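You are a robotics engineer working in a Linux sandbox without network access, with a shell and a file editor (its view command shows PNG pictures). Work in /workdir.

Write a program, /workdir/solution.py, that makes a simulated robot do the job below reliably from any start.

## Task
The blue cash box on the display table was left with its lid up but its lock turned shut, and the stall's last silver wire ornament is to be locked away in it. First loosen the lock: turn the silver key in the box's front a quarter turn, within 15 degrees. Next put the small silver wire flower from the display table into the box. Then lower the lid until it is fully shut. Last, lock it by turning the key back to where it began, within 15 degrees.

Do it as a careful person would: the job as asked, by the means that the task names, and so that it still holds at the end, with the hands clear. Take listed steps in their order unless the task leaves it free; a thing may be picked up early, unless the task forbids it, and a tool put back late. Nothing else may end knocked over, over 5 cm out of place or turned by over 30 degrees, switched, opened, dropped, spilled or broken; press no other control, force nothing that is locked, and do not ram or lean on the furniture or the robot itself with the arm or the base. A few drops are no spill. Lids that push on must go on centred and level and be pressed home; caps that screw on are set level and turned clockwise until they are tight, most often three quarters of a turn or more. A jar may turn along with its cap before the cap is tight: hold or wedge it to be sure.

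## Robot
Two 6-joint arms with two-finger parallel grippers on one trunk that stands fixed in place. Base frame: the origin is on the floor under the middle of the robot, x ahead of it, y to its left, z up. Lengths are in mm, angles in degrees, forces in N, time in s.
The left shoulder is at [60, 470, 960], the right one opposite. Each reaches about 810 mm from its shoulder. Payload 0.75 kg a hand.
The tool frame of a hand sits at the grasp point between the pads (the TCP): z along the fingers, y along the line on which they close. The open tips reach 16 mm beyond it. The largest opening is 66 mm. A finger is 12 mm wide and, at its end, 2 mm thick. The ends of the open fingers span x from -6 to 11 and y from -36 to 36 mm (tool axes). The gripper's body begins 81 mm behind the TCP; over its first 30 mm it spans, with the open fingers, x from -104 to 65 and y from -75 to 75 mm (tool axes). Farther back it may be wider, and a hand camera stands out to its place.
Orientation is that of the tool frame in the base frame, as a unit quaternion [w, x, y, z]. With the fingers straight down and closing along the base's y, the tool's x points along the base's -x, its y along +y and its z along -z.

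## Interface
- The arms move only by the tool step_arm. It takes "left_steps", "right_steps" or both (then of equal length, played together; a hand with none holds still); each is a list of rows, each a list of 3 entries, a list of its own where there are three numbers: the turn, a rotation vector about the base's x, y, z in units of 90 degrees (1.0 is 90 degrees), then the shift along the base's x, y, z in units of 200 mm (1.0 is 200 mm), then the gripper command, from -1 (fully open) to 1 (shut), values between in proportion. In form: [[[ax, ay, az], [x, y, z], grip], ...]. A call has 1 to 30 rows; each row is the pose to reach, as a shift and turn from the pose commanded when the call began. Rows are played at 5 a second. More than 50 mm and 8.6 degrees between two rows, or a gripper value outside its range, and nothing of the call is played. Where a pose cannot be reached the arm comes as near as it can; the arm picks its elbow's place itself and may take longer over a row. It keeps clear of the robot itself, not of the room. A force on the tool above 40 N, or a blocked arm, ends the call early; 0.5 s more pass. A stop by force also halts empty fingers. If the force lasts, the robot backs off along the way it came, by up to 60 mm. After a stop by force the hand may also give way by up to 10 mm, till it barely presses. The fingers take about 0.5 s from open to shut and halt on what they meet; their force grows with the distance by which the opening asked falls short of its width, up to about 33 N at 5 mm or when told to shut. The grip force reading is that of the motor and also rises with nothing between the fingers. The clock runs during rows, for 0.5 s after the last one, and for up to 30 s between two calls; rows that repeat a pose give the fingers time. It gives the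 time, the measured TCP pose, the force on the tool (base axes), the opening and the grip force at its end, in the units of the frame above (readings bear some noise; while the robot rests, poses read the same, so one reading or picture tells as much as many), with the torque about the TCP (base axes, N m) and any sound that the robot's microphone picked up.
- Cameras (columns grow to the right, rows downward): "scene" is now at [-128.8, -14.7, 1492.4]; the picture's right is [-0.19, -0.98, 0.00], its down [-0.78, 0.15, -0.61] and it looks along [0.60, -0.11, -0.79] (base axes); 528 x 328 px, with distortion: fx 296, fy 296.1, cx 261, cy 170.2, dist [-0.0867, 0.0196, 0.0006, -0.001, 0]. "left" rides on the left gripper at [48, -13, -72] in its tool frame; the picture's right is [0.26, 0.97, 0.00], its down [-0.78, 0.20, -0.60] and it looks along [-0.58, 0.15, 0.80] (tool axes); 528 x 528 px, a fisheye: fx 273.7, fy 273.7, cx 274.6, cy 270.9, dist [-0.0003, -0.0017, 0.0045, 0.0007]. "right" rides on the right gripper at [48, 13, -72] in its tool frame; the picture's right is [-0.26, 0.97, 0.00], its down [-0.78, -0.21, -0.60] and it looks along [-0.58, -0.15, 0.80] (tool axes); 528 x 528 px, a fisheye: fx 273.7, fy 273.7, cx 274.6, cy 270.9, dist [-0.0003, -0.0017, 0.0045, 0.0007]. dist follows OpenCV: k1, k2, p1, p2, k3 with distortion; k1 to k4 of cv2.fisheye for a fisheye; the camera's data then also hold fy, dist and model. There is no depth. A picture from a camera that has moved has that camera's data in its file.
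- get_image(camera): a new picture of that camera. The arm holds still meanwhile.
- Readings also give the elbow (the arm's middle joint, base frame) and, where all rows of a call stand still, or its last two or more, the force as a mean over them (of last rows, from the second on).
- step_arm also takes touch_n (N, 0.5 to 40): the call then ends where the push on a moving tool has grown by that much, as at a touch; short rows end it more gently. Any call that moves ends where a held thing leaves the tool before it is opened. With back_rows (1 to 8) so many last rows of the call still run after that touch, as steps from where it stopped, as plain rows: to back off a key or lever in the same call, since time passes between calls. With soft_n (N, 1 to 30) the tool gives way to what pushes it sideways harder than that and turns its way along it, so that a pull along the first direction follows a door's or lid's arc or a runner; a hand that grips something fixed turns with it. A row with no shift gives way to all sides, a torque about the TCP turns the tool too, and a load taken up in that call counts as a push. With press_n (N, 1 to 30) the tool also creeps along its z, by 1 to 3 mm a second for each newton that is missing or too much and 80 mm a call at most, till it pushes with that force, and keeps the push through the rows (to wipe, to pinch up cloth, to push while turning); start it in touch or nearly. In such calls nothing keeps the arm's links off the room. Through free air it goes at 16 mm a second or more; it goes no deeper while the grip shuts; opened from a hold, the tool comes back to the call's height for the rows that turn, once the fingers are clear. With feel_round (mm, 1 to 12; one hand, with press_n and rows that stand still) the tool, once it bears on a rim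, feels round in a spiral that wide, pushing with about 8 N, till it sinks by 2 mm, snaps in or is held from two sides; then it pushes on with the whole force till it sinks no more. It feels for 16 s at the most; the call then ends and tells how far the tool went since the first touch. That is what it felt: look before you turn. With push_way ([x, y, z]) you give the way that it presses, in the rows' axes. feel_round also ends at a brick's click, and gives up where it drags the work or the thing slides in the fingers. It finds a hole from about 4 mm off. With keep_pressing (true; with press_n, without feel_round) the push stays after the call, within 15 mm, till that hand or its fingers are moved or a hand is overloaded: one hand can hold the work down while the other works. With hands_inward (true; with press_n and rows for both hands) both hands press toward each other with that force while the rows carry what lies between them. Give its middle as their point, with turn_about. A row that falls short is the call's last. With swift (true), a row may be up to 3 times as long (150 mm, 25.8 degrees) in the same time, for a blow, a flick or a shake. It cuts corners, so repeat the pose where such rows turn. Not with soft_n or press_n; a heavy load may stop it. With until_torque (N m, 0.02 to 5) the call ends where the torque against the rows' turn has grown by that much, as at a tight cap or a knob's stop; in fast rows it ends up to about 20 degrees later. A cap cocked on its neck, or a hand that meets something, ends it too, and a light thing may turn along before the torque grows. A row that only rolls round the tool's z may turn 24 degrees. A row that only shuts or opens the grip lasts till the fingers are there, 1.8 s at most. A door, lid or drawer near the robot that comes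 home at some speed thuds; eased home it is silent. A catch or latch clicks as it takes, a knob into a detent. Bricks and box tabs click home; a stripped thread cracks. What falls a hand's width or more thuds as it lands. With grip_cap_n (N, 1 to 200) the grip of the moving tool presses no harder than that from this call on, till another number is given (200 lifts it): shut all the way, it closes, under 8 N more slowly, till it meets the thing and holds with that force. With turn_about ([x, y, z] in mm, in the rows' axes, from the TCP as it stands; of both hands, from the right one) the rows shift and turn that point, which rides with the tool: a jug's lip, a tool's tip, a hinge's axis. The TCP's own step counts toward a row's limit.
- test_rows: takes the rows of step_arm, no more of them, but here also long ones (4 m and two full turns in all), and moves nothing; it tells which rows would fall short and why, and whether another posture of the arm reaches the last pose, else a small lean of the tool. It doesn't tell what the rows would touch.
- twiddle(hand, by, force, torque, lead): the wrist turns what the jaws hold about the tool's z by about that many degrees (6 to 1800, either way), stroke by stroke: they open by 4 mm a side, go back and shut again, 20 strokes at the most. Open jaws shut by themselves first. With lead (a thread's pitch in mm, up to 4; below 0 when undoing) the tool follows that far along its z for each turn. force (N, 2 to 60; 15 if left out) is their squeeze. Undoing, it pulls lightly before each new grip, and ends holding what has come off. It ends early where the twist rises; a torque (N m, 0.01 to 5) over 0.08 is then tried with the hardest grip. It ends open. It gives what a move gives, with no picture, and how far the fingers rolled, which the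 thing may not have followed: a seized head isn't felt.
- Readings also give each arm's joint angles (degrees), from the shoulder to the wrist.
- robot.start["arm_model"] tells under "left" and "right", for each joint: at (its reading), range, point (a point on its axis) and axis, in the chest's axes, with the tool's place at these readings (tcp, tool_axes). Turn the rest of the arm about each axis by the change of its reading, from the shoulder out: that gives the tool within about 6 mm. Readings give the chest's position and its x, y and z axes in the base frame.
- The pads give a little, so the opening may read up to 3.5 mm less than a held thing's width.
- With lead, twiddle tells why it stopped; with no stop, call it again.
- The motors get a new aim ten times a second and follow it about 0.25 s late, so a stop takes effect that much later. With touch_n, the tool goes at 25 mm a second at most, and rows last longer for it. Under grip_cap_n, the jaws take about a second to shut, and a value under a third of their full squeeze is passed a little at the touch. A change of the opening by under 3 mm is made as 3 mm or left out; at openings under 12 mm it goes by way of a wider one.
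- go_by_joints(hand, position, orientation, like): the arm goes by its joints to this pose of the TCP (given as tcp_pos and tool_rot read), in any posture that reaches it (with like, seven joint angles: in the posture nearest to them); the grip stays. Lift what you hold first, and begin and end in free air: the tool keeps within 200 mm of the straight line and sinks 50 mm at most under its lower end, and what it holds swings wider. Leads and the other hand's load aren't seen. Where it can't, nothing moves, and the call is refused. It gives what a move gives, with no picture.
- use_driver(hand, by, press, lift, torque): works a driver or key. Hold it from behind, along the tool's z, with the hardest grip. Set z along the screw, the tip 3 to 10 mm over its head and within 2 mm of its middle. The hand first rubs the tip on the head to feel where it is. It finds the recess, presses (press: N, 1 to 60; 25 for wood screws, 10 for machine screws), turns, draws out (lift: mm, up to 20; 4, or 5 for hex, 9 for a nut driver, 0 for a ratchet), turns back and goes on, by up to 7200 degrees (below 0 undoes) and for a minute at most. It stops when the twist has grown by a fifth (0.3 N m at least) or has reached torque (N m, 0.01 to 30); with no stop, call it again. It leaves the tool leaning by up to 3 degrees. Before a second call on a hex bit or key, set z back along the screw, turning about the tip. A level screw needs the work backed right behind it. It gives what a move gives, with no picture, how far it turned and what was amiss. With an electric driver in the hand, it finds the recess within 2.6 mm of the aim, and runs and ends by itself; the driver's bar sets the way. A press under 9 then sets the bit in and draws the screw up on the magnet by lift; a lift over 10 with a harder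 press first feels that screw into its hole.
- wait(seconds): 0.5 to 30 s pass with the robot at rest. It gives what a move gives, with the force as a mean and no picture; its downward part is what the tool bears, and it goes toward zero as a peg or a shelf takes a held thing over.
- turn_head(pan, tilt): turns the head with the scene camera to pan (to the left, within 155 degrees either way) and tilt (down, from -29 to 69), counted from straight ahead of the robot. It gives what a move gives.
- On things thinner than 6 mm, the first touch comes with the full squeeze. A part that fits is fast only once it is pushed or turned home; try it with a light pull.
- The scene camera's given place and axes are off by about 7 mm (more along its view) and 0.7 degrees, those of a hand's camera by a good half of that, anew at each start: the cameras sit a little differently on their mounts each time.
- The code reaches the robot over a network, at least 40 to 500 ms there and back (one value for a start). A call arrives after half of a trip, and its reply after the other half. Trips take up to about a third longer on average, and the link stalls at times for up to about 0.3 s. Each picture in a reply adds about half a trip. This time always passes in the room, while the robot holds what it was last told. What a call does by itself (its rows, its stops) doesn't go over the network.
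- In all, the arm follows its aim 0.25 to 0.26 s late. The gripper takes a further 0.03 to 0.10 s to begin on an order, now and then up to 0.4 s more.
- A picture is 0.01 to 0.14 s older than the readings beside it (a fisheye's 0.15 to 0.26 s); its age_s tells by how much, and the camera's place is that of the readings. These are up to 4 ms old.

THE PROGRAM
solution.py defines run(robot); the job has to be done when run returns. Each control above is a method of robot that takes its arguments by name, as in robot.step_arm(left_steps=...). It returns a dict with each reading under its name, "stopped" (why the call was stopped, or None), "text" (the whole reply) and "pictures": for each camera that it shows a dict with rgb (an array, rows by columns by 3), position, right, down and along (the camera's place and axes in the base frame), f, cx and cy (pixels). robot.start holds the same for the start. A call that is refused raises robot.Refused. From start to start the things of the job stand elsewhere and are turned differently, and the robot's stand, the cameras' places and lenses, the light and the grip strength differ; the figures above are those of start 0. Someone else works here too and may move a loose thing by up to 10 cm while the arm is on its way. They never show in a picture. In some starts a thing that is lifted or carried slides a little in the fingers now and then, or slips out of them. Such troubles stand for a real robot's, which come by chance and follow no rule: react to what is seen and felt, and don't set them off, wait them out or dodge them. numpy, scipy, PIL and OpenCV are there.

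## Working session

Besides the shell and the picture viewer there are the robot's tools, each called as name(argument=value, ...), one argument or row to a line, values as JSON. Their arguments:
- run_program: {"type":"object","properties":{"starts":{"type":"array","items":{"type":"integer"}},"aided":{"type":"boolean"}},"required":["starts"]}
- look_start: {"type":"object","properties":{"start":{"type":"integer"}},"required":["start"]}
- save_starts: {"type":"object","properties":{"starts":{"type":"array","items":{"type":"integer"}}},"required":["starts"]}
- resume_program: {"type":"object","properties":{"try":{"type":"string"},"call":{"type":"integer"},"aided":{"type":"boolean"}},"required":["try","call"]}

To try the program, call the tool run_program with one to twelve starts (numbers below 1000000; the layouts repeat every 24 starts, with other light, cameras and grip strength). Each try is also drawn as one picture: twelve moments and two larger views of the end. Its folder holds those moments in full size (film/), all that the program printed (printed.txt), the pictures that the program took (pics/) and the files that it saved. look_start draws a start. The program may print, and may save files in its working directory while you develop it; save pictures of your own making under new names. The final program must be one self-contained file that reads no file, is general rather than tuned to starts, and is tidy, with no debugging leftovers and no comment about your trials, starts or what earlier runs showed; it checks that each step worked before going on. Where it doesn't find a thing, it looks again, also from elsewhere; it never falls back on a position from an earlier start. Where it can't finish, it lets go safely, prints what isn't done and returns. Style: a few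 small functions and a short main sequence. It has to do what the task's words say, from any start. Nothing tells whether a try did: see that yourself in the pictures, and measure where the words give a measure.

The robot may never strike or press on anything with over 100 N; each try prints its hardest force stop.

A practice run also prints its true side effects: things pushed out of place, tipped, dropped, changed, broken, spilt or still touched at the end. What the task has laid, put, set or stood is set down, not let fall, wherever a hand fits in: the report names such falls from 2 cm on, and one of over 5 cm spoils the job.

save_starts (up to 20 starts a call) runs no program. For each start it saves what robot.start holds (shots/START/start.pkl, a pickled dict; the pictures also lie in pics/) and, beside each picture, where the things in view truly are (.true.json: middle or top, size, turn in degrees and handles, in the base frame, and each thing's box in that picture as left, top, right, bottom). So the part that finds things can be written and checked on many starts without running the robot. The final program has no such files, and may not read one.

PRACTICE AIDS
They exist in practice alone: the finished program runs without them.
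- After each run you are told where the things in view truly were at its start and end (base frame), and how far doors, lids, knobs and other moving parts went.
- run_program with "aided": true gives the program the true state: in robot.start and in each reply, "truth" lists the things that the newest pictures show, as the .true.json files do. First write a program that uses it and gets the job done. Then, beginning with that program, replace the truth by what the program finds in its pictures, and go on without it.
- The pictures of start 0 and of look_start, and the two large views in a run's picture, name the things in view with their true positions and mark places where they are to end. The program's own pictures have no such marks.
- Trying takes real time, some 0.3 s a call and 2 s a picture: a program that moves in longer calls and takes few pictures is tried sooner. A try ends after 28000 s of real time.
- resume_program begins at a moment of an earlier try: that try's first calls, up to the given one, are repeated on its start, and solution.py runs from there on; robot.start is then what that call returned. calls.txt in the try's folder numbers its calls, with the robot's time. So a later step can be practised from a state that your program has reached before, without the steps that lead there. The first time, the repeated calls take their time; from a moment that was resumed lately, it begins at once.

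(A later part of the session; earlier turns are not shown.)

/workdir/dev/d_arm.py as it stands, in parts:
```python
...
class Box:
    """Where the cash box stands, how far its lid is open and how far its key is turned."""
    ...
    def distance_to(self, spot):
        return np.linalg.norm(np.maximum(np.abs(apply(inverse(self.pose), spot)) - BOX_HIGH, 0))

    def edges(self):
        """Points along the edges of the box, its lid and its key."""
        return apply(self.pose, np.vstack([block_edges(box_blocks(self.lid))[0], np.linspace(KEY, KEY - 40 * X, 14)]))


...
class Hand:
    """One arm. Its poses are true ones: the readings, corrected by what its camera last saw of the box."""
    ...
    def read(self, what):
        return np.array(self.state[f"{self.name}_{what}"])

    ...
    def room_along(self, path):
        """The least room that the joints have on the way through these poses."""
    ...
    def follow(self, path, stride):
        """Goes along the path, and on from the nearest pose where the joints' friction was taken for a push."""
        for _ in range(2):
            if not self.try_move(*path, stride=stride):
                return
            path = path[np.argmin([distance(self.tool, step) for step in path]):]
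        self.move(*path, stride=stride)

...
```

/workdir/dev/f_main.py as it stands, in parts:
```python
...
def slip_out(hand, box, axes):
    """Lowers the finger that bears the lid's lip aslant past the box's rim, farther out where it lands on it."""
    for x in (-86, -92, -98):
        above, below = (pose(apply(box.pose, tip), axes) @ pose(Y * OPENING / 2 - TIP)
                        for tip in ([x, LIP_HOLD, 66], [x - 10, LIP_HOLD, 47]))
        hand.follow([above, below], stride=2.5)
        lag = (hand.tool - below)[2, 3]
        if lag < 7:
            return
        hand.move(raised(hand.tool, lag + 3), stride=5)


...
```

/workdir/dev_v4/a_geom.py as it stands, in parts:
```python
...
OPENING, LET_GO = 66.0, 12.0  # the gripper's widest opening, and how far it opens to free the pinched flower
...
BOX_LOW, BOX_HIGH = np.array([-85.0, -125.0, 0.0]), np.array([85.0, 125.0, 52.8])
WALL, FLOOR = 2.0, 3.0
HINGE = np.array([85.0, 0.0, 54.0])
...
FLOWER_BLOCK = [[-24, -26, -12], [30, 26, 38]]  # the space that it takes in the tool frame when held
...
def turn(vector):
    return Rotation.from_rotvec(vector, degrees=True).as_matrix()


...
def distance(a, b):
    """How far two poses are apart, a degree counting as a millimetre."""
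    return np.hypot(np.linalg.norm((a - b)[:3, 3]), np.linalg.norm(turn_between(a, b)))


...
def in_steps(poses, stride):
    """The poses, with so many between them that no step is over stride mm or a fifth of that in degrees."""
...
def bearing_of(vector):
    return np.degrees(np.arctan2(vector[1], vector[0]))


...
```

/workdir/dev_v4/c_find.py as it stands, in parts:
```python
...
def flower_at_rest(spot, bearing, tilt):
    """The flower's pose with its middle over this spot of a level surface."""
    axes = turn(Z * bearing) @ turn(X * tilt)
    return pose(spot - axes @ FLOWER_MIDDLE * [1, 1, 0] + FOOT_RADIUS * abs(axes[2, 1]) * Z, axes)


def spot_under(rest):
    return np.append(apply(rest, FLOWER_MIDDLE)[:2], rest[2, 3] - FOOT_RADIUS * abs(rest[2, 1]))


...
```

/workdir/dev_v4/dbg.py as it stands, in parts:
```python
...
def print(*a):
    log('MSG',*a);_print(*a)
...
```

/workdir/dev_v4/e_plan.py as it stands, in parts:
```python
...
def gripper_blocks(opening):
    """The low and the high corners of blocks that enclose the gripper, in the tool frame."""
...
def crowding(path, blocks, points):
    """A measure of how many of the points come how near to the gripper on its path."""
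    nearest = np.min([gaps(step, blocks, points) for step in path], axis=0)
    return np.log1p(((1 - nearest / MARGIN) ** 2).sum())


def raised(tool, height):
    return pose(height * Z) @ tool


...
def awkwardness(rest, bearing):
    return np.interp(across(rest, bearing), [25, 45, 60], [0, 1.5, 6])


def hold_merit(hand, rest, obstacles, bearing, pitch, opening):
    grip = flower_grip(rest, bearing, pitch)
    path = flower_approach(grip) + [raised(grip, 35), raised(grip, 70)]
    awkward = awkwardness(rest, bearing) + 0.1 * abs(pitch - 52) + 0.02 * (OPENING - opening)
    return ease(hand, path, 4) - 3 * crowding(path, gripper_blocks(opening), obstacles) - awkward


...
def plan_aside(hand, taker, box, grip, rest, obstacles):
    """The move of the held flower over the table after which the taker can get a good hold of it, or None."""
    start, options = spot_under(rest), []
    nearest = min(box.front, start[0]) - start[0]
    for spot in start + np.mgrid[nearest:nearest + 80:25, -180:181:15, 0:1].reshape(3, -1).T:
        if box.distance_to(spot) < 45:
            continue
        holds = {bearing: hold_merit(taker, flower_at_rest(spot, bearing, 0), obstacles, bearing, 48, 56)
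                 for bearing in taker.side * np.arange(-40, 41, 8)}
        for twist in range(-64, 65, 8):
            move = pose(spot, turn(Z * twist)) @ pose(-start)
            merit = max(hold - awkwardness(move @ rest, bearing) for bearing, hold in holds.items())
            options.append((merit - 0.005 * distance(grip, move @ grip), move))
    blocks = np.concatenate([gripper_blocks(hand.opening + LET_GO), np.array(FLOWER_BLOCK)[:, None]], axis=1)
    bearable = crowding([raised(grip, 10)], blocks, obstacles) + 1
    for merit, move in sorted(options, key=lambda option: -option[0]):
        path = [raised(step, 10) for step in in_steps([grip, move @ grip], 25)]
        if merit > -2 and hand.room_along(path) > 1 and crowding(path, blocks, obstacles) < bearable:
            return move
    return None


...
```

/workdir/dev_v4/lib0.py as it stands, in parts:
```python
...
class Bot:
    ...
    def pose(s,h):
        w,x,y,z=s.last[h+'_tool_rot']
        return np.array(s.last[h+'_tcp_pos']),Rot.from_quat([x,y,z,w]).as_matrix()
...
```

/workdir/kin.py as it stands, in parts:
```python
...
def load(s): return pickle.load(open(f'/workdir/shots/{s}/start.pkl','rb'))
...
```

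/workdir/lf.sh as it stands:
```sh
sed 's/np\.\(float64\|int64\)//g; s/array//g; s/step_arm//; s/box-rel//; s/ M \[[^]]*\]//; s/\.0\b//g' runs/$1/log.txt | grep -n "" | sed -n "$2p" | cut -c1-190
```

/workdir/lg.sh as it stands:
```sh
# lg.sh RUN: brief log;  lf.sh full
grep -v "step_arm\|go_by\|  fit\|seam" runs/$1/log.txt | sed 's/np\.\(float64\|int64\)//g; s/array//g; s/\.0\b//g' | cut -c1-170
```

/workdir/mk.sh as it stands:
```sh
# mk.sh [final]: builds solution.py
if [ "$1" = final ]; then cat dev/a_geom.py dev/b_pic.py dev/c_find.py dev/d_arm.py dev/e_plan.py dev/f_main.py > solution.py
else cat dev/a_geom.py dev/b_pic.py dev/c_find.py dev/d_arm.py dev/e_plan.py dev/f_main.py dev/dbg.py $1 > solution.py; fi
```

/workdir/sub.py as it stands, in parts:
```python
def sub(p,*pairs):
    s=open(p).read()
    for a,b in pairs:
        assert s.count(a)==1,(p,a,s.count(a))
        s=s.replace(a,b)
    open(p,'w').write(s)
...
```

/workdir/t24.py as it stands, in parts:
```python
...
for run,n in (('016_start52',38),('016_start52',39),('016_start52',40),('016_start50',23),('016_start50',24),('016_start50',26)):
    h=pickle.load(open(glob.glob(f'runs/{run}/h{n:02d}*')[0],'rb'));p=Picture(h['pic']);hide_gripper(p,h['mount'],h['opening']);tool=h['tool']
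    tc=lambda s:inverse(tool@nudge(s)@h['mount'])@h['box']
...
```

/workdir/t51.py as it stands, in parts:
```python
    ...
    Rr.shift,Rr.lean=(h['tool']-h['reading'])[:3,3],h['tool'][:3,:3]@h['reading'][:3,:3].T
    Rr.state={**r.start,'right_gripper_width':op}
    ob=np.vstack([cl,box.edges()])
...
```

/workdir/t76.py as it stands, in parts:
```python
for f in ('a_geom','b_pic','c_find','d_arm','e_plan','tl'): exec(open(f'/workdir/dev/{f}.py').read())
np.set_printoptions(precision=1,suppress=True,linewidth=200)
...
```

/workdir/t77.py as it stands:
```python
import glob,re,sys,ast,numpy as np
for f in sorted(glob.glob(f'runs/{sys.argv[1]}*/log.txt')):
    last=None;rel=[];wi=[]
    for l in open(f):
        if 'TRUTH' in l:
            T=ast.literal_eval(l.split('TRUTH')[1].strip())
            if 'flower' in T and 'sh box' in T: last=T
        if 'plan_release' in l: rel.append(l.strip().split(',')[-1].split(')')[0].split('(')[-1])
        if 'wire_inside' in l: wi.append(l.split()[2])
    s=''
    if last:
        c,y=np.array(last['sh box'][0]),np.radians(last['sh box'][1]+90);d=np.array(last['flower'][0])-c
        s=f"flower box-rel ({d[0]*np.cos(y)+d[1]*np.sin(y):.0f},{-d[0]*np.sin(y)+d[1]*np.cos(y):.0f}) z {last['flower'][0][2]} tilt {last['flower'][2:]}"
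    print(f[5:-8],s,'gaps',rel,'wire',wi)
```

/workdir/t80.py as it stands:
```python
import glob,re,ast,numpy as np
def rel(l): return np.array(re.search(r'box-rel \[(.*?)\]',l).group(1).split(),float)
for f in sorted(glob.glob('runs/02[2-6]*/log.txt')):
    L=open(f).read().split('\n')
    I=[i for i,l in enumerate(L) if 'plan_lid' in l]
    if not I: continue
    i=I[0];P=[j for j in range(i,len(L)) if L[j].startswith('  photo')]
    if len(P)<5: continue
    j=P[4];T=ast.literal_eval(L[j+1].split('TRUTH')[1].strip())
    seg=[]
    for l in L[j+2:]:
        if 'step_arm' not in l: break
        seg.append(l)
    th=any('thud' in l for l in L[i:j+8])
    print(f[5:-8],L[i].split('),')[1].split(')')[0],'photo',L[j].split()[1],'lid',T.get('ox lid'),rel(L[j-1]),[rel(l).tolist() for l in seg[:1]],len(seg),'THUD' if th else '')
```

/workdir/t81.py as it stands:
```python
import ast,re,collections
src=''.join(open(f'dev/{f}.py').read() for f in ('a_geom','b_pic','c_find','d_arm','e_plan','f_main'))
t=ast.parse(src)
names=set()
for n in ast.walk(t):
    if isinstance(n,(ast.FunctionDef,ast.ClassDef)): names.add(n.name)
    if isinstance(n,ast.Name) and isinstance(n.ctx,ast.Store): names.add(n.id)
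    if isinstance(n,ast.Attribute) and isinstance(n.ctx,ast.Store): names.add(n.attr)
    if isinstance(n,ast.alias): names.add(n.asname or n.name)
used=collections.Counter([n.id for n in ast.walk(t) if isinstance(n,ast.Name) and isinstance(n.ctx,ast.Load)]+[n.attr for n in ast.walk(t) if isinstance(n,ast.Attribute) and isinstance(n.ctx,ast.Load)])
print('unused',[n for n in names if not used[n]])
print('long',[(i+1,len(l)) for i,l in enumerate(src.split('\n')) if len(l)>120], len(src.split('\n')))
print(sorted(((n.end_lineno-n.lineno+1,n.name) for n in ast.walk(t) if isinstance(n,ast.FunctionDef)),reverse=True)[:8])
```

run_program(
  starts=[289,290,292,293,294,295,297,298,301,302,305,309],
  aided=true,
)

```text
start 289: the program ran to its end; ended at 162 s after 104 calls; force stops 0; side effects: none; picture: runs/027_start289/film.png
truly, at the start (base frame, mm): cash box key middle [481.0, 111.0, 774.0], turned to 0.0 degrees (shut 0.0, open 90.0); wire flower middle [526.0, -170.0, 762.0], turned 5.0 degrees; cash box middle [569.0, 124.0, 768.0], turned -80.0 degrees; cash box lid middle [696.0, 145.0, 874.0], turned to 105.0 degrees (shut 0.0, open 105.0); potted scarlet roses middle [585.0, 409.0, 813.0], turned -90.0 degrees; potted pink roses middle [538.0, -250.0, 814.0], turned -90.0 degrees; green flower card middle [775.0, 289.0, 1019.0], turned -90.0 degrees; pink flower card middle [799.0, 231.0, 1107.0], turned -90.0 degrees
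truly, at the end (base frame, mm): cash box key middle [483.0, 108.0, 774.0], turned to 0.3 degrees (shut 0.0, open 90.0); cash box middle [571.0, 122.0, 768.0], turned -79.0 degrees; cash box lid middle [568.0, 122.0, 816.0], turned to -0.0 degrees (shut 0.0, open 105.0); potted pink roses middle [538.0, -250.0, 814.0], turned -90.0 degrees; black loop flower middle [563.0, -513.0, 836.0], turned -89.0 degrees; contact card bundle middle [561.0, -389.0, 773.0], turned -104.0 degrees; picture sign middle [614.0, -402.0, 826.0], turned -104.0 degrees; potted scarlet roses middle [585.0, 409.0, 813.0], turned -90.0 degrees; business card stand middle [561.0, -389.0, 760.0], turned -104.0 degrees
truly, parts that move: cash box key turns from 0 (shut) to 90 (open) degrees: 0 at the start, 0 to 90 on the way, 0.3 at the end; cash box lid turns from 0 (shut) to 105 (open) degrees: 105 at the start, -0 to 105 on the way, -0 at the end; card spinner carousel turns from 0 (shut) to 360 (open) degrees: 0 at the start, 0 to 0 on the way, 0 at the end

start 290: the program ran to its end; ended at 159 s after 105 calls; force stops 0; side effects: none; picture: runs/027_start290/film.png
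truly, at the start (base frame, mm): cash box key middle [502.0, 67.0, 774.0], turned to 0.0 degrees (shut 0.0, open 90.0); wire flower middle [587.0, -133.0, 762.0], turned 22.0 degrees; cash box middle [586.0, 95.0, 768.0], turned -70.0 degrees; cash box lid middle [707.0, 139.0, 874.0], turned to 105.0 degrees (shut 0.0, open 105.0); potted pink roses middle [538.0, -250.0, 814.0], turned -90.0 degrees
truly, at the end (base frame, mm): cash box key middle [500.0, 62.0, 774.0], turned to 0.0 degrees (shut 0.0, open 90.0); cash box middle [584.0, 92.0, 768.0], turned -69.0 degrees; cash box lid middle [581.0, 91.0, 816.0], turned to -0.0 degrees (shut 0.0, open 105.0); potted pink roses middle [538.0, -250.0, 814.0], turned -90.0 degrees; black loop flower middle [563.0, -513.0, 836.0], turned -89.0 degrees; contact card bundle middle [561.0, -389.0, 773.0], turned -104.0 degrees; picture sign middle [614.0, -402.0, 826.0], turned -104.0 degrees; potted scarlet roses middle [585.0, 409.0, 813.0], turned -90.0 degrees; business card stand middle [561.0, -389.0, 760.0], turned -104.0 degrees
truly, parts that move: cash box key turns from 0 (shut) to 90 (open) degrees: 0 at the start, 0 to 90 on the way, 0 at the end; cash box lid turns from 0 (shut) to 105 (open) degrees: 105 at the start, -0 to 105 on the way, -0 at the end; card spinner carousel turns from 0 (shut) to 360 (open) degrees: 0 at the start, 0 to 0 on the way, 0 at the end

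start 292: the program ran to its end; ended at 162 s after 104 calls; force stops 0; side effects: none; picture: runs/027_start292/film.png
truly, at the start (base frame, mm): cash box key middle [494.0, 61.0, 774.0], turned to 0.0 degrees (shut 0.0, open 90.0); wire flower middle [554.0, -190.0, 762.0], turned -104.0 degrees; cash box middle [582.0, 74.0, 768.0], turned -80.0 degrees; cash box lid middle [709.0, 97.0, 874.0], turned to 105.0 degrees (shut 0.0, open 105.0); potted pink roses middle [538.0, -300.0, 814.0], turned -90.0 degrees
truly, at the end (base frame, mm): cash box key middle [493.0, 60.0, 774.0], turned to 0.0 degrees (shut 0.0, open 90.0); cash box middle [581.0, 74.0, 768.0], turned -80.0 degrees; cash box lid middle [578.0, 73.0, 816.0], turned to -0.0 degrees (shut 0.0, open 105.0); potted pink roses middle [538.0, -300.0, 814.0], turned -90.0 degrees; potted scarlet roses middle [585.0, 359.0, 813.0], turned -90.0 degrees; black loop flower middle [563.0, -563.0, 836.0], turned -89.0 degrees; contact card bundle middle [561.0, -439.0, 773.0], turned -104.0 degrees; picture sign middle [614.0, -452.0, 826.0], turned -104.0 degrees; business card stand middle [561.0, -439.0, 760.0], turned -104.0 degrees
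truly, parts that move: cash box key turns from 0 (shut) to 90 (open) degrees: 0 at the start, 0 to 90 on the way, 0 at the end; cash box lid turns from 0 (shut) to 105 (open) degrees: 105 at the start, -0 to 105 on the way, -0 at the end; card spinner carousel turns from 0 (shut) to 360 (open) degrees: 0 at the start, 0 to 0 on the way, 0 at the end

start 293: the program ran to its end; ended at 221 s after 133 calls; force stops 0; side effects: none; picture: runs/027_start293/film.png
truly, at the start (base frame, mm): cash box key middle [502.0, 117.0, 774.0], turned to 0.0 degrees (shut 0.0, open 90.0); wire flower middle [620.0, -60.0, 762.0], turned 110.0 degrees; cash box middle [586.0, 145.0, 768.0], turned -70.0 degrees; cash box lid middle [707.0, 189.0, 874.0], turned to 105.0 degrees (shut 0.0, open 105.0); potted scarlet roses middle [585.0, 459.0, 813.0], turned -90.0 degrees; potted pink roses middle [538.0, -200.0, 814.0], turned -90.0 degrees; green flower card middle [775.0, 339.0, 1019.0], turned -90.0 degrees; pink flower card middle [799.0, 281.0, 1107.0], turned -90.0 degrees; purple flower card middle [775.0, 339.0, 1220.0], turned -90.0 degrees
truly, at the end (base frame, mm): cash box key middle [501.0, 114.0, 774.0], turned to 0.0 degrees (shut 0.0, open 90.0); cash box middle [585.0, 143.0, 768.0], turned -69.0 degrees; cash box lid middle [582.0, 142.0, 816.0], turned to -0.0 degrees (shut 0.0, open 105.0); black loop flower middle [563.0, -463.0, 836.0], turned -89.0 degrees; potted pink roses middle [538.0, -200.0, 814.0], turned -86.0 degrees; contact card bundle middle [561.0, -339.0, 773.0], turned -104.0 degrees; picture sign middle [614.0, -352.0, 826.0], turned -104.0 degrees; business card stand middle [561.0, -339.0, 760.0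], turned -104.0 degrees; potted scarlet roses middle [585.0, 459.0, 813.0], turned -90.0 degrees
truly, parts that move: cash box key turns from 0 (shut) to 90 (open) degrees: 0 at the start, 0 to 90 on the way, 0 at the end; cash box lid turns from 0 (shut) to 105 (open) degrees: 105 at the start, -0 to 105 on the way, -0 at the end; card spinner carousel turns from 0 (shut) to 360 (open) degrees: 0 at the start, 0 to 0 on the way, 0 at the end
Putting the flower in: the flower is not in the box yet

start 294: the program ran to its end; ended at 164 s after 105 calls; force stops 0; side effects: none; picture: runs/027_start294/film.png
truly, at the start (base frame, mm): cash box key middle [491.0, 66.0, 774.0], turned to 0.0 degrees (shut 0.0, open 90.0); wire flower middle [594.0, -158.0, 762.0], turned 78.0 degrees; cash box middle [578.0, 87.0, 768.0], turned -75.0 degrees; cash box lid middle [702.0, 121.0, 874.0], turned to 105.0 degrees (shut 0.0, open 105.0); potted pink roses middle [538.0, -250.0, 814.0], turned -90.0 degrees
truly, at the end (base frame, mm): cash box key middle [491.0, 62.0, 774.0], turned to 0.0 degrees (shut 0.0, open 90.0); cash box middle [577.0, 85.0, 768.0], turned -74.0 degrees; cash box lid middle [574.0, 84.0, 816.0], turned to -0.0 degrees (shut 0.0, open 105.0); potted pink roses middle [538.0, -250.0, 814.0], turned -90.0 degrees; black loop flower middle [563.0, -513.0, 836.0], turned -89.0 degrees; contact card bundle middle [561.0, -389.0, 773.0], turned -104.0 degrees; picture sign middle [614.0, -402.0, 826.0], turned -104.0 degrees; potted scarlet roses middle [585.0, 409.0, 813.0], turned -90.0 degrees; business card stand middle [561.0, -389.0, 760.0], turned -104.0 degrees
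truly, parts that move: cash box key turns from 0 (shut) to 90 (open) degrees: 0 at the start, 0 to 89.9 on the way, 0 at the end; cash box lid turns from 0 (shut) to 105 (open) degrees: 105 at the start, -0 to 105 on the way, -0 at the end; card spinner carousel turns from 0 (shut) to 360 (open) degrees: 0 at the start, 0 to 0 on the way, 0 at the end

start 295: the program ran to its end; ended at 156 s after 107 calls; force stops 0; side effects: none; picture: runs/027_start295/film.png
truly, at the start (base frame, mm): cash box key middle [502.0, 67.0, 774.0], turned to 0.0 degrees (shut 0.0, open 90.0); wire flower middle [588.0, -95.0, 762.0], turned 151.0 degrees; cash box middle [586.0, 95.0, 768.0], turned -70.0 degrees; cash box lid middle [707.0, 139.0, 874.0], turned to 105.0 degrees (shut 0.0, open 105.0); potted pink roses middle [538.0, -250.0, 814.0], turned -90.0 degrees
truly, at the end (base frame, mm): cash box key middle [500.0, 62.0, 774.0], turned to 0.0 degrees (shut 0.0, open 90.0); cash box middle [583.0, 92.0, 768.0], turned -68.0 degrees; cash box lid middle [580.0, 91.0, 816.0], turned to -0.0 degrees (shut 0.0, open 105.0); potted pink roses middle [538.0, -250.0, 814.0], turned -90.0 degrees; black loop flower middle [564.0, -513.0, 836.0], turned -89.0 degrees; contact card bundle middle [562.0, -389.0, 773.0], turned -104.0 degrees; picture sign middle [614.0, -402.0, 826.0], turned -104.0 degrees; potted scarlet roses middle [585.0, 409.0, 813.0], turned -90.0 degrees; business card stand middle [562.0, -389.0, 760.0], turned -104.0 degrees
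truly, parts that move: cash box key turns from 0 (shut) to 90 (open) degrees: 0 at the start, 0 to 90 on the way, 0 at the end; cash box lid turns from 0 (shut) to 105 (open) degrees: 105 at the start, -0 to 105 on the way, -0 at the end; card spinner carousel turns from 0 (shut) to 360 (open) degrees: 0 at the start, 0 to 0 on the way, 0 at the end

start 297: the program ran to its end; ended at 150 s after 105 calls; force stops 0; side effects: none; picture: runs/027_start297/film.png
truly, at the start (base frame, mm): cash box key middle [508.0, 77.0, 774.0], turned to 0.0 degrees (shut 0.0, open 90.0); wire flower middle [559.0, -94.0, 762.0], turned 92.0 degrees; cash box middle [593.0, 103.0, 768.0], turned -72.0 degrees; cash box lid middle [715.0, 144.0, 874.0], turned to 105.0 degrees (shut 0.0, open 105.0); potted pink roses middle [538.0, -250.0, 814.0], turned -90.0 degrees
truly, at the end (base frame, mm): cash box key middle [509.0, 72.0, 774.0], turned to 0.0 degrees (shut 0.0, open 90.0); cash box middle [593.0, 100.0, 768.0], turned -70.0 degrees; cash box lid middle [590.0, 99.0, 816.0], turned to -0.0 degrees (shut 0.0, open 105.0); potted pink roses middle [538.0, -250.0, 814.0], turned -90.0 degrees; black loop flower middle [563.0, -513.0, 836.0], turned -89.0 degrees; contact card bundle middle [561.0, -389.0, 773.0], turned -104.0 degrees; picture sign middle [614.0, -402.0, 826.0], turned -104.0 degrees; potted scarlet roses middle [585.0, 409.0, 813.0], turned -90.0 degrees; business card stand middle [561.0, -389.0, 760.0], turned -104.0 degrees
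truly, parts that move: cash box key turns from 0 (shut) to 90 (open) degrees: 0 at the start, 0 to 89.8 on the way, 0 at the end; cash box lid turns from 0 (shut) to 105 (open) degrees: 105 at the start, -0 to 105 on the way, -0 at the end; card spinner carousel turns from 0 (shut) to 360 (open) degrees: 0 at the start, 0 to 0 on the way, 0 at the end

start 298: the program ran to its end; ended at 185 s after 102 calls; force stops 0; side effects: none; picture: runs/027_start298/film.png
truly, at the start (base frame, mm): cash box key middle [502.0, 67.0, 774.0], turned to 0.0 degrees (shut 0.0, open 90.0); wire flower middle [524.0, -152.0, 762.0], turned -94.0 degrees; cash box middle [586.0, 95.0, 768.0], turned -70.0 degrees; cash box lid middle [707.0, 139.0, 874.0], turned to 105.0 degrees (shut 0.0, open 105.0); potted pink roses middle [538.0, -250.0, 814.0], turned -90.0 degrees
truly, at the end (base frame, mm): cash box key middle [501.0, 63.0, 774.0], turned to 0.0 degrees (shut 0.0, open 90.0); cash box middle [584.0, 93.0, 768.0], turned -69.0 degrees; cash box lid middle [581.0, 91.0, 816.0], turned to -0.0 degrees (shut 0.0, open 105.0); potted pink roses middle [538.0, -250.0, 814.0], turned -90.0 degrees; black loop flower middle [564.0, -513.0, 836.0], turned -89.0 degrees; contact card bundle middle [562.0, -389.0, 773.0], turned -104.0 degrees; picture sign middle [614.0, -402.0, 826.0], turned -104.0 degrees; potted scarlet roses middle [585.0, 409.0, 813.0], turned -90.0 degrees; business card stand middle [562.0, -389.0, 760.0], turned -104.0 degrees
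truly, parts that move: cash box key turns from 0 (shut) to 90 (open) degrees: 0 at the start, 0 to 90 on the way, 0 at the end; cash box lid turns from 0 (shut) to 105 (open) degrees: 105 at the start, -0 to 105 on the way, -0 at the end; card spinner carousel turns from 0 (shut) to 360 (open) degrees: 0 at the start, 0 to 0 on the way, 0 at the end

start 301: the program ran to its end; ended at 153 s after 107 calls; force stops 0; side effects: wire flower was let fall 2 cm into its place; picture: runs/027_start301/film.png
truly, at the start (base frame, mm): cash box key middle [502.0, 117.0, 774.0], turned to 0.0 degrees (shut 0.0, open 90.0); wire flower middle [557.0, -111.0, 762.0], turned 89.0 degrees; cash box middle [586.0, 145.0, 768.0], turned -70.0 degrees; cash box lid middle [707.0, 189.0, 874.0], turned to 105.0 degrees (shut 0.0, open 105.0); potted pink roses middle [538.0, -200.0, 814.0], turned -90.0 degrees; green flower card middle [775.0, 339.0, 1019.0], turned -90.0 degrees; potted scarlet roses middle [585.0, 459.0, 813.0], turned -90.0 degrees; pink flower card middle [799.0, 281.0, 1107.0], turned -90.0 degrees
truly, at the end (base frame, mm): cash box key middle [502.0, 116.0, 774.0], turned to 0.0 degrees (shut 0.0, open 90.0); cash box middle [586.0, 144.0, 768.0], turned -70.0 degrees; cash box lid middle [583.0, 143.0, 816.0], turned to -0.0 degrees (shut 0.0, open 105.0); black loop flower middle [563.0, -463.0, 836.0], turned -89.0 degrees; potted pink roses middle [538.0, -200.0, 814.0], turned -90.0 degrees; contact card bundle middle [561.0, -339.0, 773.0], turned -104.0 degrees; picture sign middle [614.0, -352.0, 826.0], turned -104.0 degrees; business card stand middle [561.0, -339.0, 760.0], turned -104.0 degrees; potted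 scarlet roses middle [585.0, 459.0, 813.0], turned -90.0 degrees
truly, parts that move: cash box key turns from 0 (shut) to 90 (open) degrees: 0 at the start, 0 to 90 on the way, 0 at the end; cash box lid turns from 0 (shut) to 105 (open) degrees: 105 at the start, -0 to 105 on the way, -0 at the end; card spinner carousel turns from 0 (shut) to 360 (open) degrees: 0 at the start, 0 to 0 on the way, 0 at the end

start 302: the program ran to its end; ended at 157 s after 105 calls; force stops 0; side effects: none; picture: runs/027_start302/film.png
truly, at the start (base frame, mm): wire flower middle [564.0, -121.0, 762.0], turned 132.0 degrees; cash box middle [586.0, 95.0, 768.0], turned -70.0 degrees; cash box lid middle [707.0, 139.0, 874.0], turned to 105.0 degrees (shut 0.0, open 105.0); potted pink roses middle [538.0, -250.0, 814.0], turned -90.0 degrees
truly, at the end (base frame, mm): cash box key middle [503.0, 62.0, 774.0], turned to 0.0 degrees (shut 0.0, open 90.0); cash box middle [586.0, 93.0, 768.0], turned -69.0 degrees; cash box lid middle [583.0, 91.0, 816.0], turned to -0.0 degrees (shut 0.0, open 105.0); potted pink roses middle [538.0, -250.0, 814.0], turned -90.0 degrees; black loop flower middle [563.0, -513.0, 836.0], turned -89.0 degrees; contact card bundle middle [561.0, -389.0, 773.0], turned -104.0 degrees; picture sign middle [614.0, -402.0, 826.0], turned -104.0 degrees; potted scarlet roses middle [585.0, 409.0, 813.0], turned -90.0 degrees; business card stand middle [561.0, -389.0, 760.0], turned -104.0 degrees
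truly, parts that move: cash box lid turns from 0 (shut) to 105 (open) degrees: 105 at the start, -0 to 105 on the way, -0 at the end; cash box key turns from 0 (shut) to 90 (open) degrees: 0 at the start, 0 to 89.7 on the way, 0 at the end; card spinner carousel turns from 0 (shut) to 360 (open) degrees: 0 at the start, 0 to 0 on the way, 0 at the end

start 305: the program ran to its end; ended at 152 s after 104 calls; force stops 0; side effects: none; picture: runs/027_start305/film.png
truly, at the start (base frame, mm): cash box key middle [502.0, 67.0, 774.0], turned to 0.0 degrees (shut 0.0, open 90.0); wire flower middle [528.0, -153.0, 762.0], turned 118.0 degrees; cash box middle [586.0, 95.0, 768.0], turned -70.0 degrees; cash box lid middle [707.0, 139.0, 874.0], turned to 105.0 degrees (shut 0.0, open 105.0); potted pink roses middle [538.0, -250.0, 814.0], turned -90.0 degrees
truly, at the end (base frame, mm): cash box key middle [501.0, 63.0, 774.0], turned to 0.0 degrees (shut 0.0, open 90.0); cash box middle [585.0, 93.0, 768.0], turned -69.0 degrees; cash box lid middle [582.0, 91.0, 816.0], turned to -0.0 degrees (shut 0.0, open 105.0); potted pink roses middle [538.0, -250.0, 814.0], turned -90.0 degrees; black loop flower middle [563.0, -513.0, 836.0], turned -89.0 degrees; contact card bundle middle [561.0, -389.0, 773.0], turned -104.0 degrees; picture sign middle [614.0, -402.0, 826.0], turned -104.0 degrees; potted scarlet roses middle [585.0, 409.0, 813.0], turned -90.0 degrees; business card stand middle [561.0, -389.0, 760.0], turned -104.0 degrees
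truly, parts that move: cash box key turns from 0 (shut) to 90 (open) degrees: 0 at the start, 0 to 89.9 on the way, 0 at the end; cash box lid turns from 0 (shut) to 105 (open) degrees: 105 at the start, -0 to 105 on the way, -0 at the end; card spinner carousel turns from 0 (shut) to 360 (open) degrees: 0 at the start, 0 to 0 on the way, 0 at the end

start 309: the program ran to its end; ended at 153 s after 105 calls; force stops 0; side effects: none; picture: runs/027_start309/film.png
truly, at the start (base frame, mm): cash box key middle [487.0, 90.0, 774.0], turned to 0.0 degrees (shut 0.0, open 90.0); wire flower middle [552.0, -86.0, 762.0], turned -30.0 degrees; cash box middle [574.0, 109.0, 768.0], turned -76.0 degrees; cash box lid middle [699.0, 140.0, 874.0], turned to 105.0 degrees (shut 0.0, open 105.0); potted pink roses middle [538.0, -200.0, 814.0], turned -90.0 degrees
truly, at the end (base frame, mm): cash box key middle [489.0, 88.0, 774.0], turned to 0.0 degrees (shut 0.0, open 90.0); cash box middle [576.0, 108.0, 768.0], turned -76.0 degrees; cash box lid middle [572.0, 107.0, 816.0], turned to -0.0 degrees (shut 0.0, open 105.0); black loop flower middle [563.0, -463.0, 836.0], turned -89.0 degrees; potted pink roses middle [538.0, -200.0, 814.0], turned -90.0 degrees; contact card bundle middle [561.0, -339.0, 773.0], turned -104.0 degrees; picture sign middle [614.0, -352.0, 826.0], turned -104.0 degrees; business card stand middle [561.0, -339.0, 760.0], turned -104.0 degrees; potted scarlet roses middle [585.0, 459.0, 813.0], turned -90.0 degrees; small clear bottle middle [584.0, -488.0, 789.0], turned -90.0 degrees
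truly, parts that move: cash box key turns from 0 (shut) to 90 (open) degrees: 0 at the start, 0 to 90 on the way, 0 at the end; cash box lid turns from 0 (shut) to 105 (open) degrees: 105 at the start, -0 to 105 on the way, -0 at the end; card spinner carousel turns from 0 (shut) to 360 (open) degrees: 0 at the start, 0 to 0 on the way, 0 at the end
```

```bash
cd /workdir && python t77.py 027; python - <<'E'
s=open('/workdir/t80.py').read().replace("02[2-6]*","027*");exec(s)
E
sh lg.sh 027_start301 | sed -n '/plan_pick/,/wire_inside/p'; sh lg.sh 027_start293 | sed -n '/clutter/,/wire_inside/p' | head -70
```

```text
027_start289 flower box-rel (-40,-79) z 764.0 tilt [0] gaps ['1.0'] wire ['433']
027_start290 flower box-rel (-27,-79) z 764.0 tilt [0] gaps ['1.0'] wire ['348']
027_start292 flower box-rel (-20,-70) z 764.0 tilt [0] gaps ['1.0'] wire ['385']
027_start293 flower box-rel (-4,56) z 764.0 tilt [0] gaps ['13.0', '1.0'] wire ['488']
027_start294 flower box-rel (-48,-82) z 764.0 tilt [0] gaps ['2.5'] wire ['504']
027_start295 flower box-rel (-31,-81) z 764.0 tilt [0] gaps ['1.0'] wire ['515']
027_start297 flower box-rel (-22,-79) z 764.0 tilt [0] gaps ['7.0'] wire ['384']
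027_start298 flower box-rel (-28,-81) z 764.0 tilt [0] gaps ['1.0'] wire ['326']
027_start301 flower box-rel (-41,-88) z 764.0 tilt [0] gaps ['19.0'] wire ['364']
027_start302 flower box-rel (-39,-84) z 764.0 tilt [0] gaps ['1.0'] wire ['437']
027_start305 flower box-rel (-32,-83) z 764.0 tilt [0] gaps ['1.0'] wire ['478']
027_start309 flower box-rel (-39,-79) z 764.0 tilt [0] gaps ['1.0'] wire ['507']
027_start289  -5 photo 19 lid [7.2] [-64.5  29.  105.8] [[-93.9, 24.2, 86.0]] 3 THUD
027_start290  -5 photo 19 lid [7.3] [-64.1  31.  104.4] [[-94.2, 22.7, 86.2]] 4 
027_start292  -5 photo 19 lid [7.0] [-68.   29.4 104.9] [[-94.0, 24.4, 86.3]] 4 
027_start293  -5 photo 25 lid [7.7] [-65.8  28.7 106. ] [[-94.6, 26.4, 84.5]] 4 
027_start294  -5 photo 19 lid [6.2] [-68.3  29.4 101.4] [[-91.9, 26.4, 87.7]] 4 
027_start295  -5 photo 19 lid [5.9] [-64.2  30.6 100.7] [[-93.9, 24.9, 87.2]] 4 
027_start297  -5 photo 19 lid [5.3] [-66.4  29.9 100.6] [[-92.9, 24.2, 87.6]] 4 THUD
027_start298  -5 photo 19 lid [6.9] [-65.3  28.1 103.4] [[-93.7, 25.2, 87.8]] 4 
027_start301  -5 photo 19 lid [6.7] [-65.3  30.1 106.6] [[-94.5, 25.0, 86.4]] 4 
027_start302  -5 photo 19 lid [6.0] [-66.   29.  103.6] [[-93.6, 26.0, 86.9]] 4 
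027_start305  -5 photo 19 lid [7.2] [-65.1  28.4 104.7] [[-93.4, 24.9, 87.1]] 4 
027_start309  -5 photo 19 lid [6.2] [-65.4  27.7 101.3] [[-93.4, 25.6, 87.2]] 4 
  > plan_pick [-32.  48.  66.] (0.4s)
  photo 8
    TRUTH {'ox key': [89.6], 'flower': [[557, -111, 762], 89, 0], 'sh box': [[585, 145, 768], -70, 0], 'ox lid': [105], ' roses': [[538, -200, 814], -90, 0]}
  > find_flower (([ 555.6, -119.9,  743. ]), 86, 1, 0.84) (0.2s)
  photo 9
    TRUTH {'ox key': [89.6], 'flower': [[557, -111, 762], 89, 0], 'sh box': [[585, 145, 768], -70, 0], 'ox lid': [105], ' roses': [[538, -200, 814], -90, 0]}
  > find_flower (([ 562.8, -121.2,  740. ]), 86, 1, 0.89) (0.2s)
  photo 10
    TRUTH {'ox key': [89.6], 'flower': [[557, -111, 762], 89, 0], 'sh box': [[585, 145, 768], -70, 0], 'ox lid': [105], ' roses': [[538, -200, 814], -90, 0]}
  > find_flower (([ 561.8, -120.2,  740. ]), 90, 1, 0.87) (0.2s)
  > plan_release (([568.4,  32.3, 794.3]), 36, 42, (19)) (2.5s)
  > plan_aside None (5.5s)
  photo 11
    TRUTH {'ox key': [89.6], 'flower': [[559, 32, 851], -140, 7], 'sh box': [[585, 145, 768], -70, 0], 'ox lid': [105], ' roses': [[538, -200, 814], -90, 0]}
  photo 12
    TRUTH {'ox key': [89.6], 'flower': [[573, 43, 838], -141, 9], 'sh box': [[585, 145, 768], -70, 0], 'ox lid': [105], ' roses': [[538, -200, 814], -90, 0]}
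  photo 13
    TRUTH {'ox key': [89.6], 'flower': [[576, 46, 787], -141, 8], 'sh box': [[585, 145, 768], -70, 0], 'ox lid': [105], ' roses': [[538, -200, 814], -90, 0]}
  photo 14
    TRUTH {'ox key': [89.6], 'flower': [[577, 48, 764], -142, 0], 'sh box': [[586, 145, 768], -70, 0], 'ox lid': [105], ' roses': [[538, -200, 814], -90, 0]}
  > wire_inside 364 (0.0s)
  clutter 1785 3
  > plan_pick [16. 48. 66.] (0.3s)
  photo 8
    TRUTH {'ox key': [89.5], 'flower': [[620, -60, 762], 110, 0], 'sh box': [[586, 145, 768], -70, 0], 'ox lid': [105], ' roses': [[538, -200, 814], -90, 0]}
  > find_flower (([611.8, -51. , 746. ]), 109, 1, 0.83) (0.2s)
  photo 9
    TRUTH {'ox key': [89.5], 'flower': [[620, -60, 762], 110, 0], 'sh box': [[586, 145, 768], -70, 0], 'ox lid': [105], ' roses': [[538, -200, 814], -90, 0]}
  > find_flower (([613.8, -51.7, 740. ]), 113, 1, 0.88) (0.2s)
  photo 10
    TRUTH {'ox key': [89.5], 'flower': [[620, -60, 762], 110, 0], 'sh box': [[586, 145, 768], -70, 0], 'ox lid': [105], ' roses': [[538, -200, 814], -90, 0]}
  > find_flower (([613.8, -51.7, 740. ]), 109, 1, 0.88) (0.2s)
  > plan_release (([567. ,  60.7, 797. ]), 39, 37, (13)) (2.5s)
  > plan_aside 16 (4.3s)
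  photo 11
    TRUTH {'ox key': [89.5], 'flower': [[546, -56, 769], 126, 0], 'sh box': [[586, 145, 768], -70, 0], 'ox lid': [105], ' roses': [[538, -200, 814], -86, 0]}
MSG Putting the flower in: the flower is not in the box yet
  locate [584.4 152.5 740. ] 20.1 105 (1.4s)
  photo 12
    TRUTH {'ox key': [89.5], 'flower': [[546, -56, 762], 126, 0], 'sh box': [[586, 145, 768], -70, 0], 'ox lid': [105], ' roses': [[538, -200, 814], -86, 0]}
  > find_flower (([545.2, -50.7, 740. ]), 123, 1, 0.77) (2.2s)
  photo 13
    TRUTH {'ox key': [89.5], 'flower': [[546, -56, 762], 126, 0], 'sh box': [[586, 145, 768], -70, 0], 'ox lid': [105], ' roses': [[538, -200, 814], -86, 0]}
  clutter 1241 3
  > plan_pick [-28.   42.   55.4] (0.4s)
  photo 14
    TRUTH {'ox key': [89.5], 'flower': [[546, -56, 762], 126, 0], 'sh box': [[586, 145, 768], -70, 0], 'ox lid': [105], ' roses': [[538, -200, 814], -86, 0]}
  > find_flower (([544.2, -52.7, 740. ]), 128, 1, 0.85) (0.2s)
  photo 15
    TRUTH {'ox key': [89.5], 'flower': [[546, -56, 762], 126, 0], 'sh box': [[586, 145, 768], -70, 0], 'ox lid': [105], ' roses': [[538, -200, 814], -86, 0]}
  > find_flower (([542.6, -50.7, 746. ]), 128, 1, 0.86) (0.2s)
  photo 16
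    TRUTH {'ox key': [89.5], 'flower': [[546, -56, 762], 126, 0], 'sh box': [[586, 145, 768], -70, 0], 'ox lid': [105], ' roses': [[538, -200, 814], -86, 0]}
  > find_flower (([544.4, -51.5, 743. ]), 124, 1, 0.85) (0.2s)
  > plan_release (([553.2, 203.3, 779. ]), 19, 42, (1)) (0.7s)
  photo 17
    TRUTH {'ox key': [89.5], 'flower': [[540, 193, 857], -158, 2], 'sh box': [[586, 145, 768], -70, 0], 'ox lid': [105], ' roses': [[538, -200, 814], -86, 0]}
  photo 18
    TRUTH {'ox key': [89.5], 'flower': [[561, 196, 828], -159, 1], 'sh box': [[586, 145, 768], -70, 0], 'ox lid': [105], ' roses': [[538, -200, 814], -86, 0]}
  photo 19
    TRUTH {'ox key': [89.5], 'flower': [[564, 199, 767], -158, 2], 'sh box': [[586, 145, 768], -70, 0], 'ox lid': [105], ' roses': [[538, -200, 814], -86, 0]}
  photo 20
    TRUTH {'ox key': [89.5], 'flower': [[562, 196, 764], -158, 0], 'sh box': [[586, 145, 768], -70, 0], 'ox lid': [105], ' roses': [[538, -200, 814], -86, 0]}
  > wire_inside 488 (0.0s)
```

```bash
cd /workdir && cat > t82.py <<'E'
for f in ('a_geom','b_pic','c_find','d_arm','e_plan','tl'): exec(open(f'/workdir/dev/{f}.py').read())
from kin import load
np.set_printoptions(precision=1,suppress=True,linewidth=200)
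class R: pass
run=sys.argv[1];n=int(sys.argv[2])
r=R();r.start=load(int(run.split('start')[1])%24)
box=Box(r);L,Rr=Hand(r,'left',box),Hand(r,'right',box)
cl,spot,box.pose=pickle.load(open(sorted(glob.glob(f'runs/{run}/clutter*'))[0],'rb'));box.front=box.pose[0,3]-45
h=pickle.load(open(glob.glob(f'runs/{run}/h{n:02d}*')[0],'rb'))
grip=h['tool'];Rr.shift=(grip-h['reading'])[:3,3];Rr.lean=grip[:3,:3]@h['reading'][:3,:3].T
Rr.state={**r.start,'right_gripper_width':float(sys.argv[6])}
rest=flower_at_rest(np.array([float(sys.argv[3]),float(sys.argv[4]),740]),float(sys.argv[5]),0)
obstacles=np.vstack([cl,box.edges()]);hand,taker=Rr,L
start, options = spot_under(rest), []
nearest = min(box.front, start[0]) - start[0]
for spot in start + np.mgrid[nearest:nearest + 80:25, -180:181:15, 0:1].reshape(3, -1).T:
    if box.distance_to(spot) < 45: continue
    holds = {bearing: hold_merit(taker, flower_at_rest(spot, bearing, 0), obstacles, bearing, 48, 56) for bearing in taker.side * np.arange(-40, 41, 8)}
    for twist in range(-64, 65, 8):
        move = pose(spot, turn(Z * twist)) @ pose(-start)
        merit = max(hold - awkwardness(move @ rest, bearing) for bearing, hold in holds.items())
        options.append((merit - 0.005 * distance(grip, move @ grip), move,spot,twist))
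blocks = np.concatenate([gripper_blocks(hand.opening + LET_GO), np.array(FLOWER_BLOCK)[:, None]], axis=1)
bearable = crowding([raised(grip, 10)], blocks, obstacles) + 1
print('bearable',bearable,bearing_of(grip[:3,2]))
k=0
for merit, move,spot,tw in sorted(options, key=lambda option: -option[0]):
    path = [raised(step, 10) for step in in_steps([grip, move @ grip], 25)]
    rm,cr=hand.room_along(path),crowding(path, blocks, obstacles)
    if rm>1 and merit>-12: print(round(merit,1),spot,tw,round(rm,1),round(cr,2));k+=1
    if k>30: break
E
grep -A1 "grip_cap_n': 12" runs/027_start301/log.txt | cut -c1-160; python t82.py 027_start301 10 561.8 -120.2 32 11
```

```text
  [55.6] r step_arm {'grip_cap_n': 12} box-rel [-113.3 -231.1   30.9] q [ 49.  65.  48. -49.  65. -81.] w 9.4 15.4 F [-12. -12.   5.] M [ 0.1 -0.1  0.2]  
  > plan_release (array([568.4,  32.3, 794.3]), 36, 42, np.float64(19.0)) (2.5s)
bearable 1.0 -32.27478066426158
-8.9 [544.9 -60.2 740. ] 56 4.0 0.0
-11.2 [544.9 -60.2 740. ] 16 6.2 0.0
-11.2 [544.9 -60.2 740. ] 24 6.2 0.0
-11.2 [544.9 -60.2 740. ] 32 6.2 0.0
-11.3 [544.9 -60.2 740. ] 40 6.2 0.0
-11.3 [544.9 -60.2 740. ] 48 6.2 0.0
```

```bash
cd /workdir && python - <<'E'
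from sub import *
sub('dev/f_main.py',('''        hand.follow([above, below], stride=2.5)
''','''        hand.follow([above], stride=4)
        hand.follow([below], stride=1)
'''))
sub('dev/a_geom.py',('WALL, FLOOR = 2.0, 3.0','FLOOR = 3.0'))
E
sh mk.sh; python -c "import solution"; python t81.py
```

```text
unused ['__init__', 'run', '_']
long [] 1267
[(24, 'find_mount'), (23, '__init__'), (22, 'plan_release'), (21, 'stow_flower'), (20, 'turn_key'), (20, 'plan_aside'), (20, 'lower_lid'), (19, 'survey')]
```

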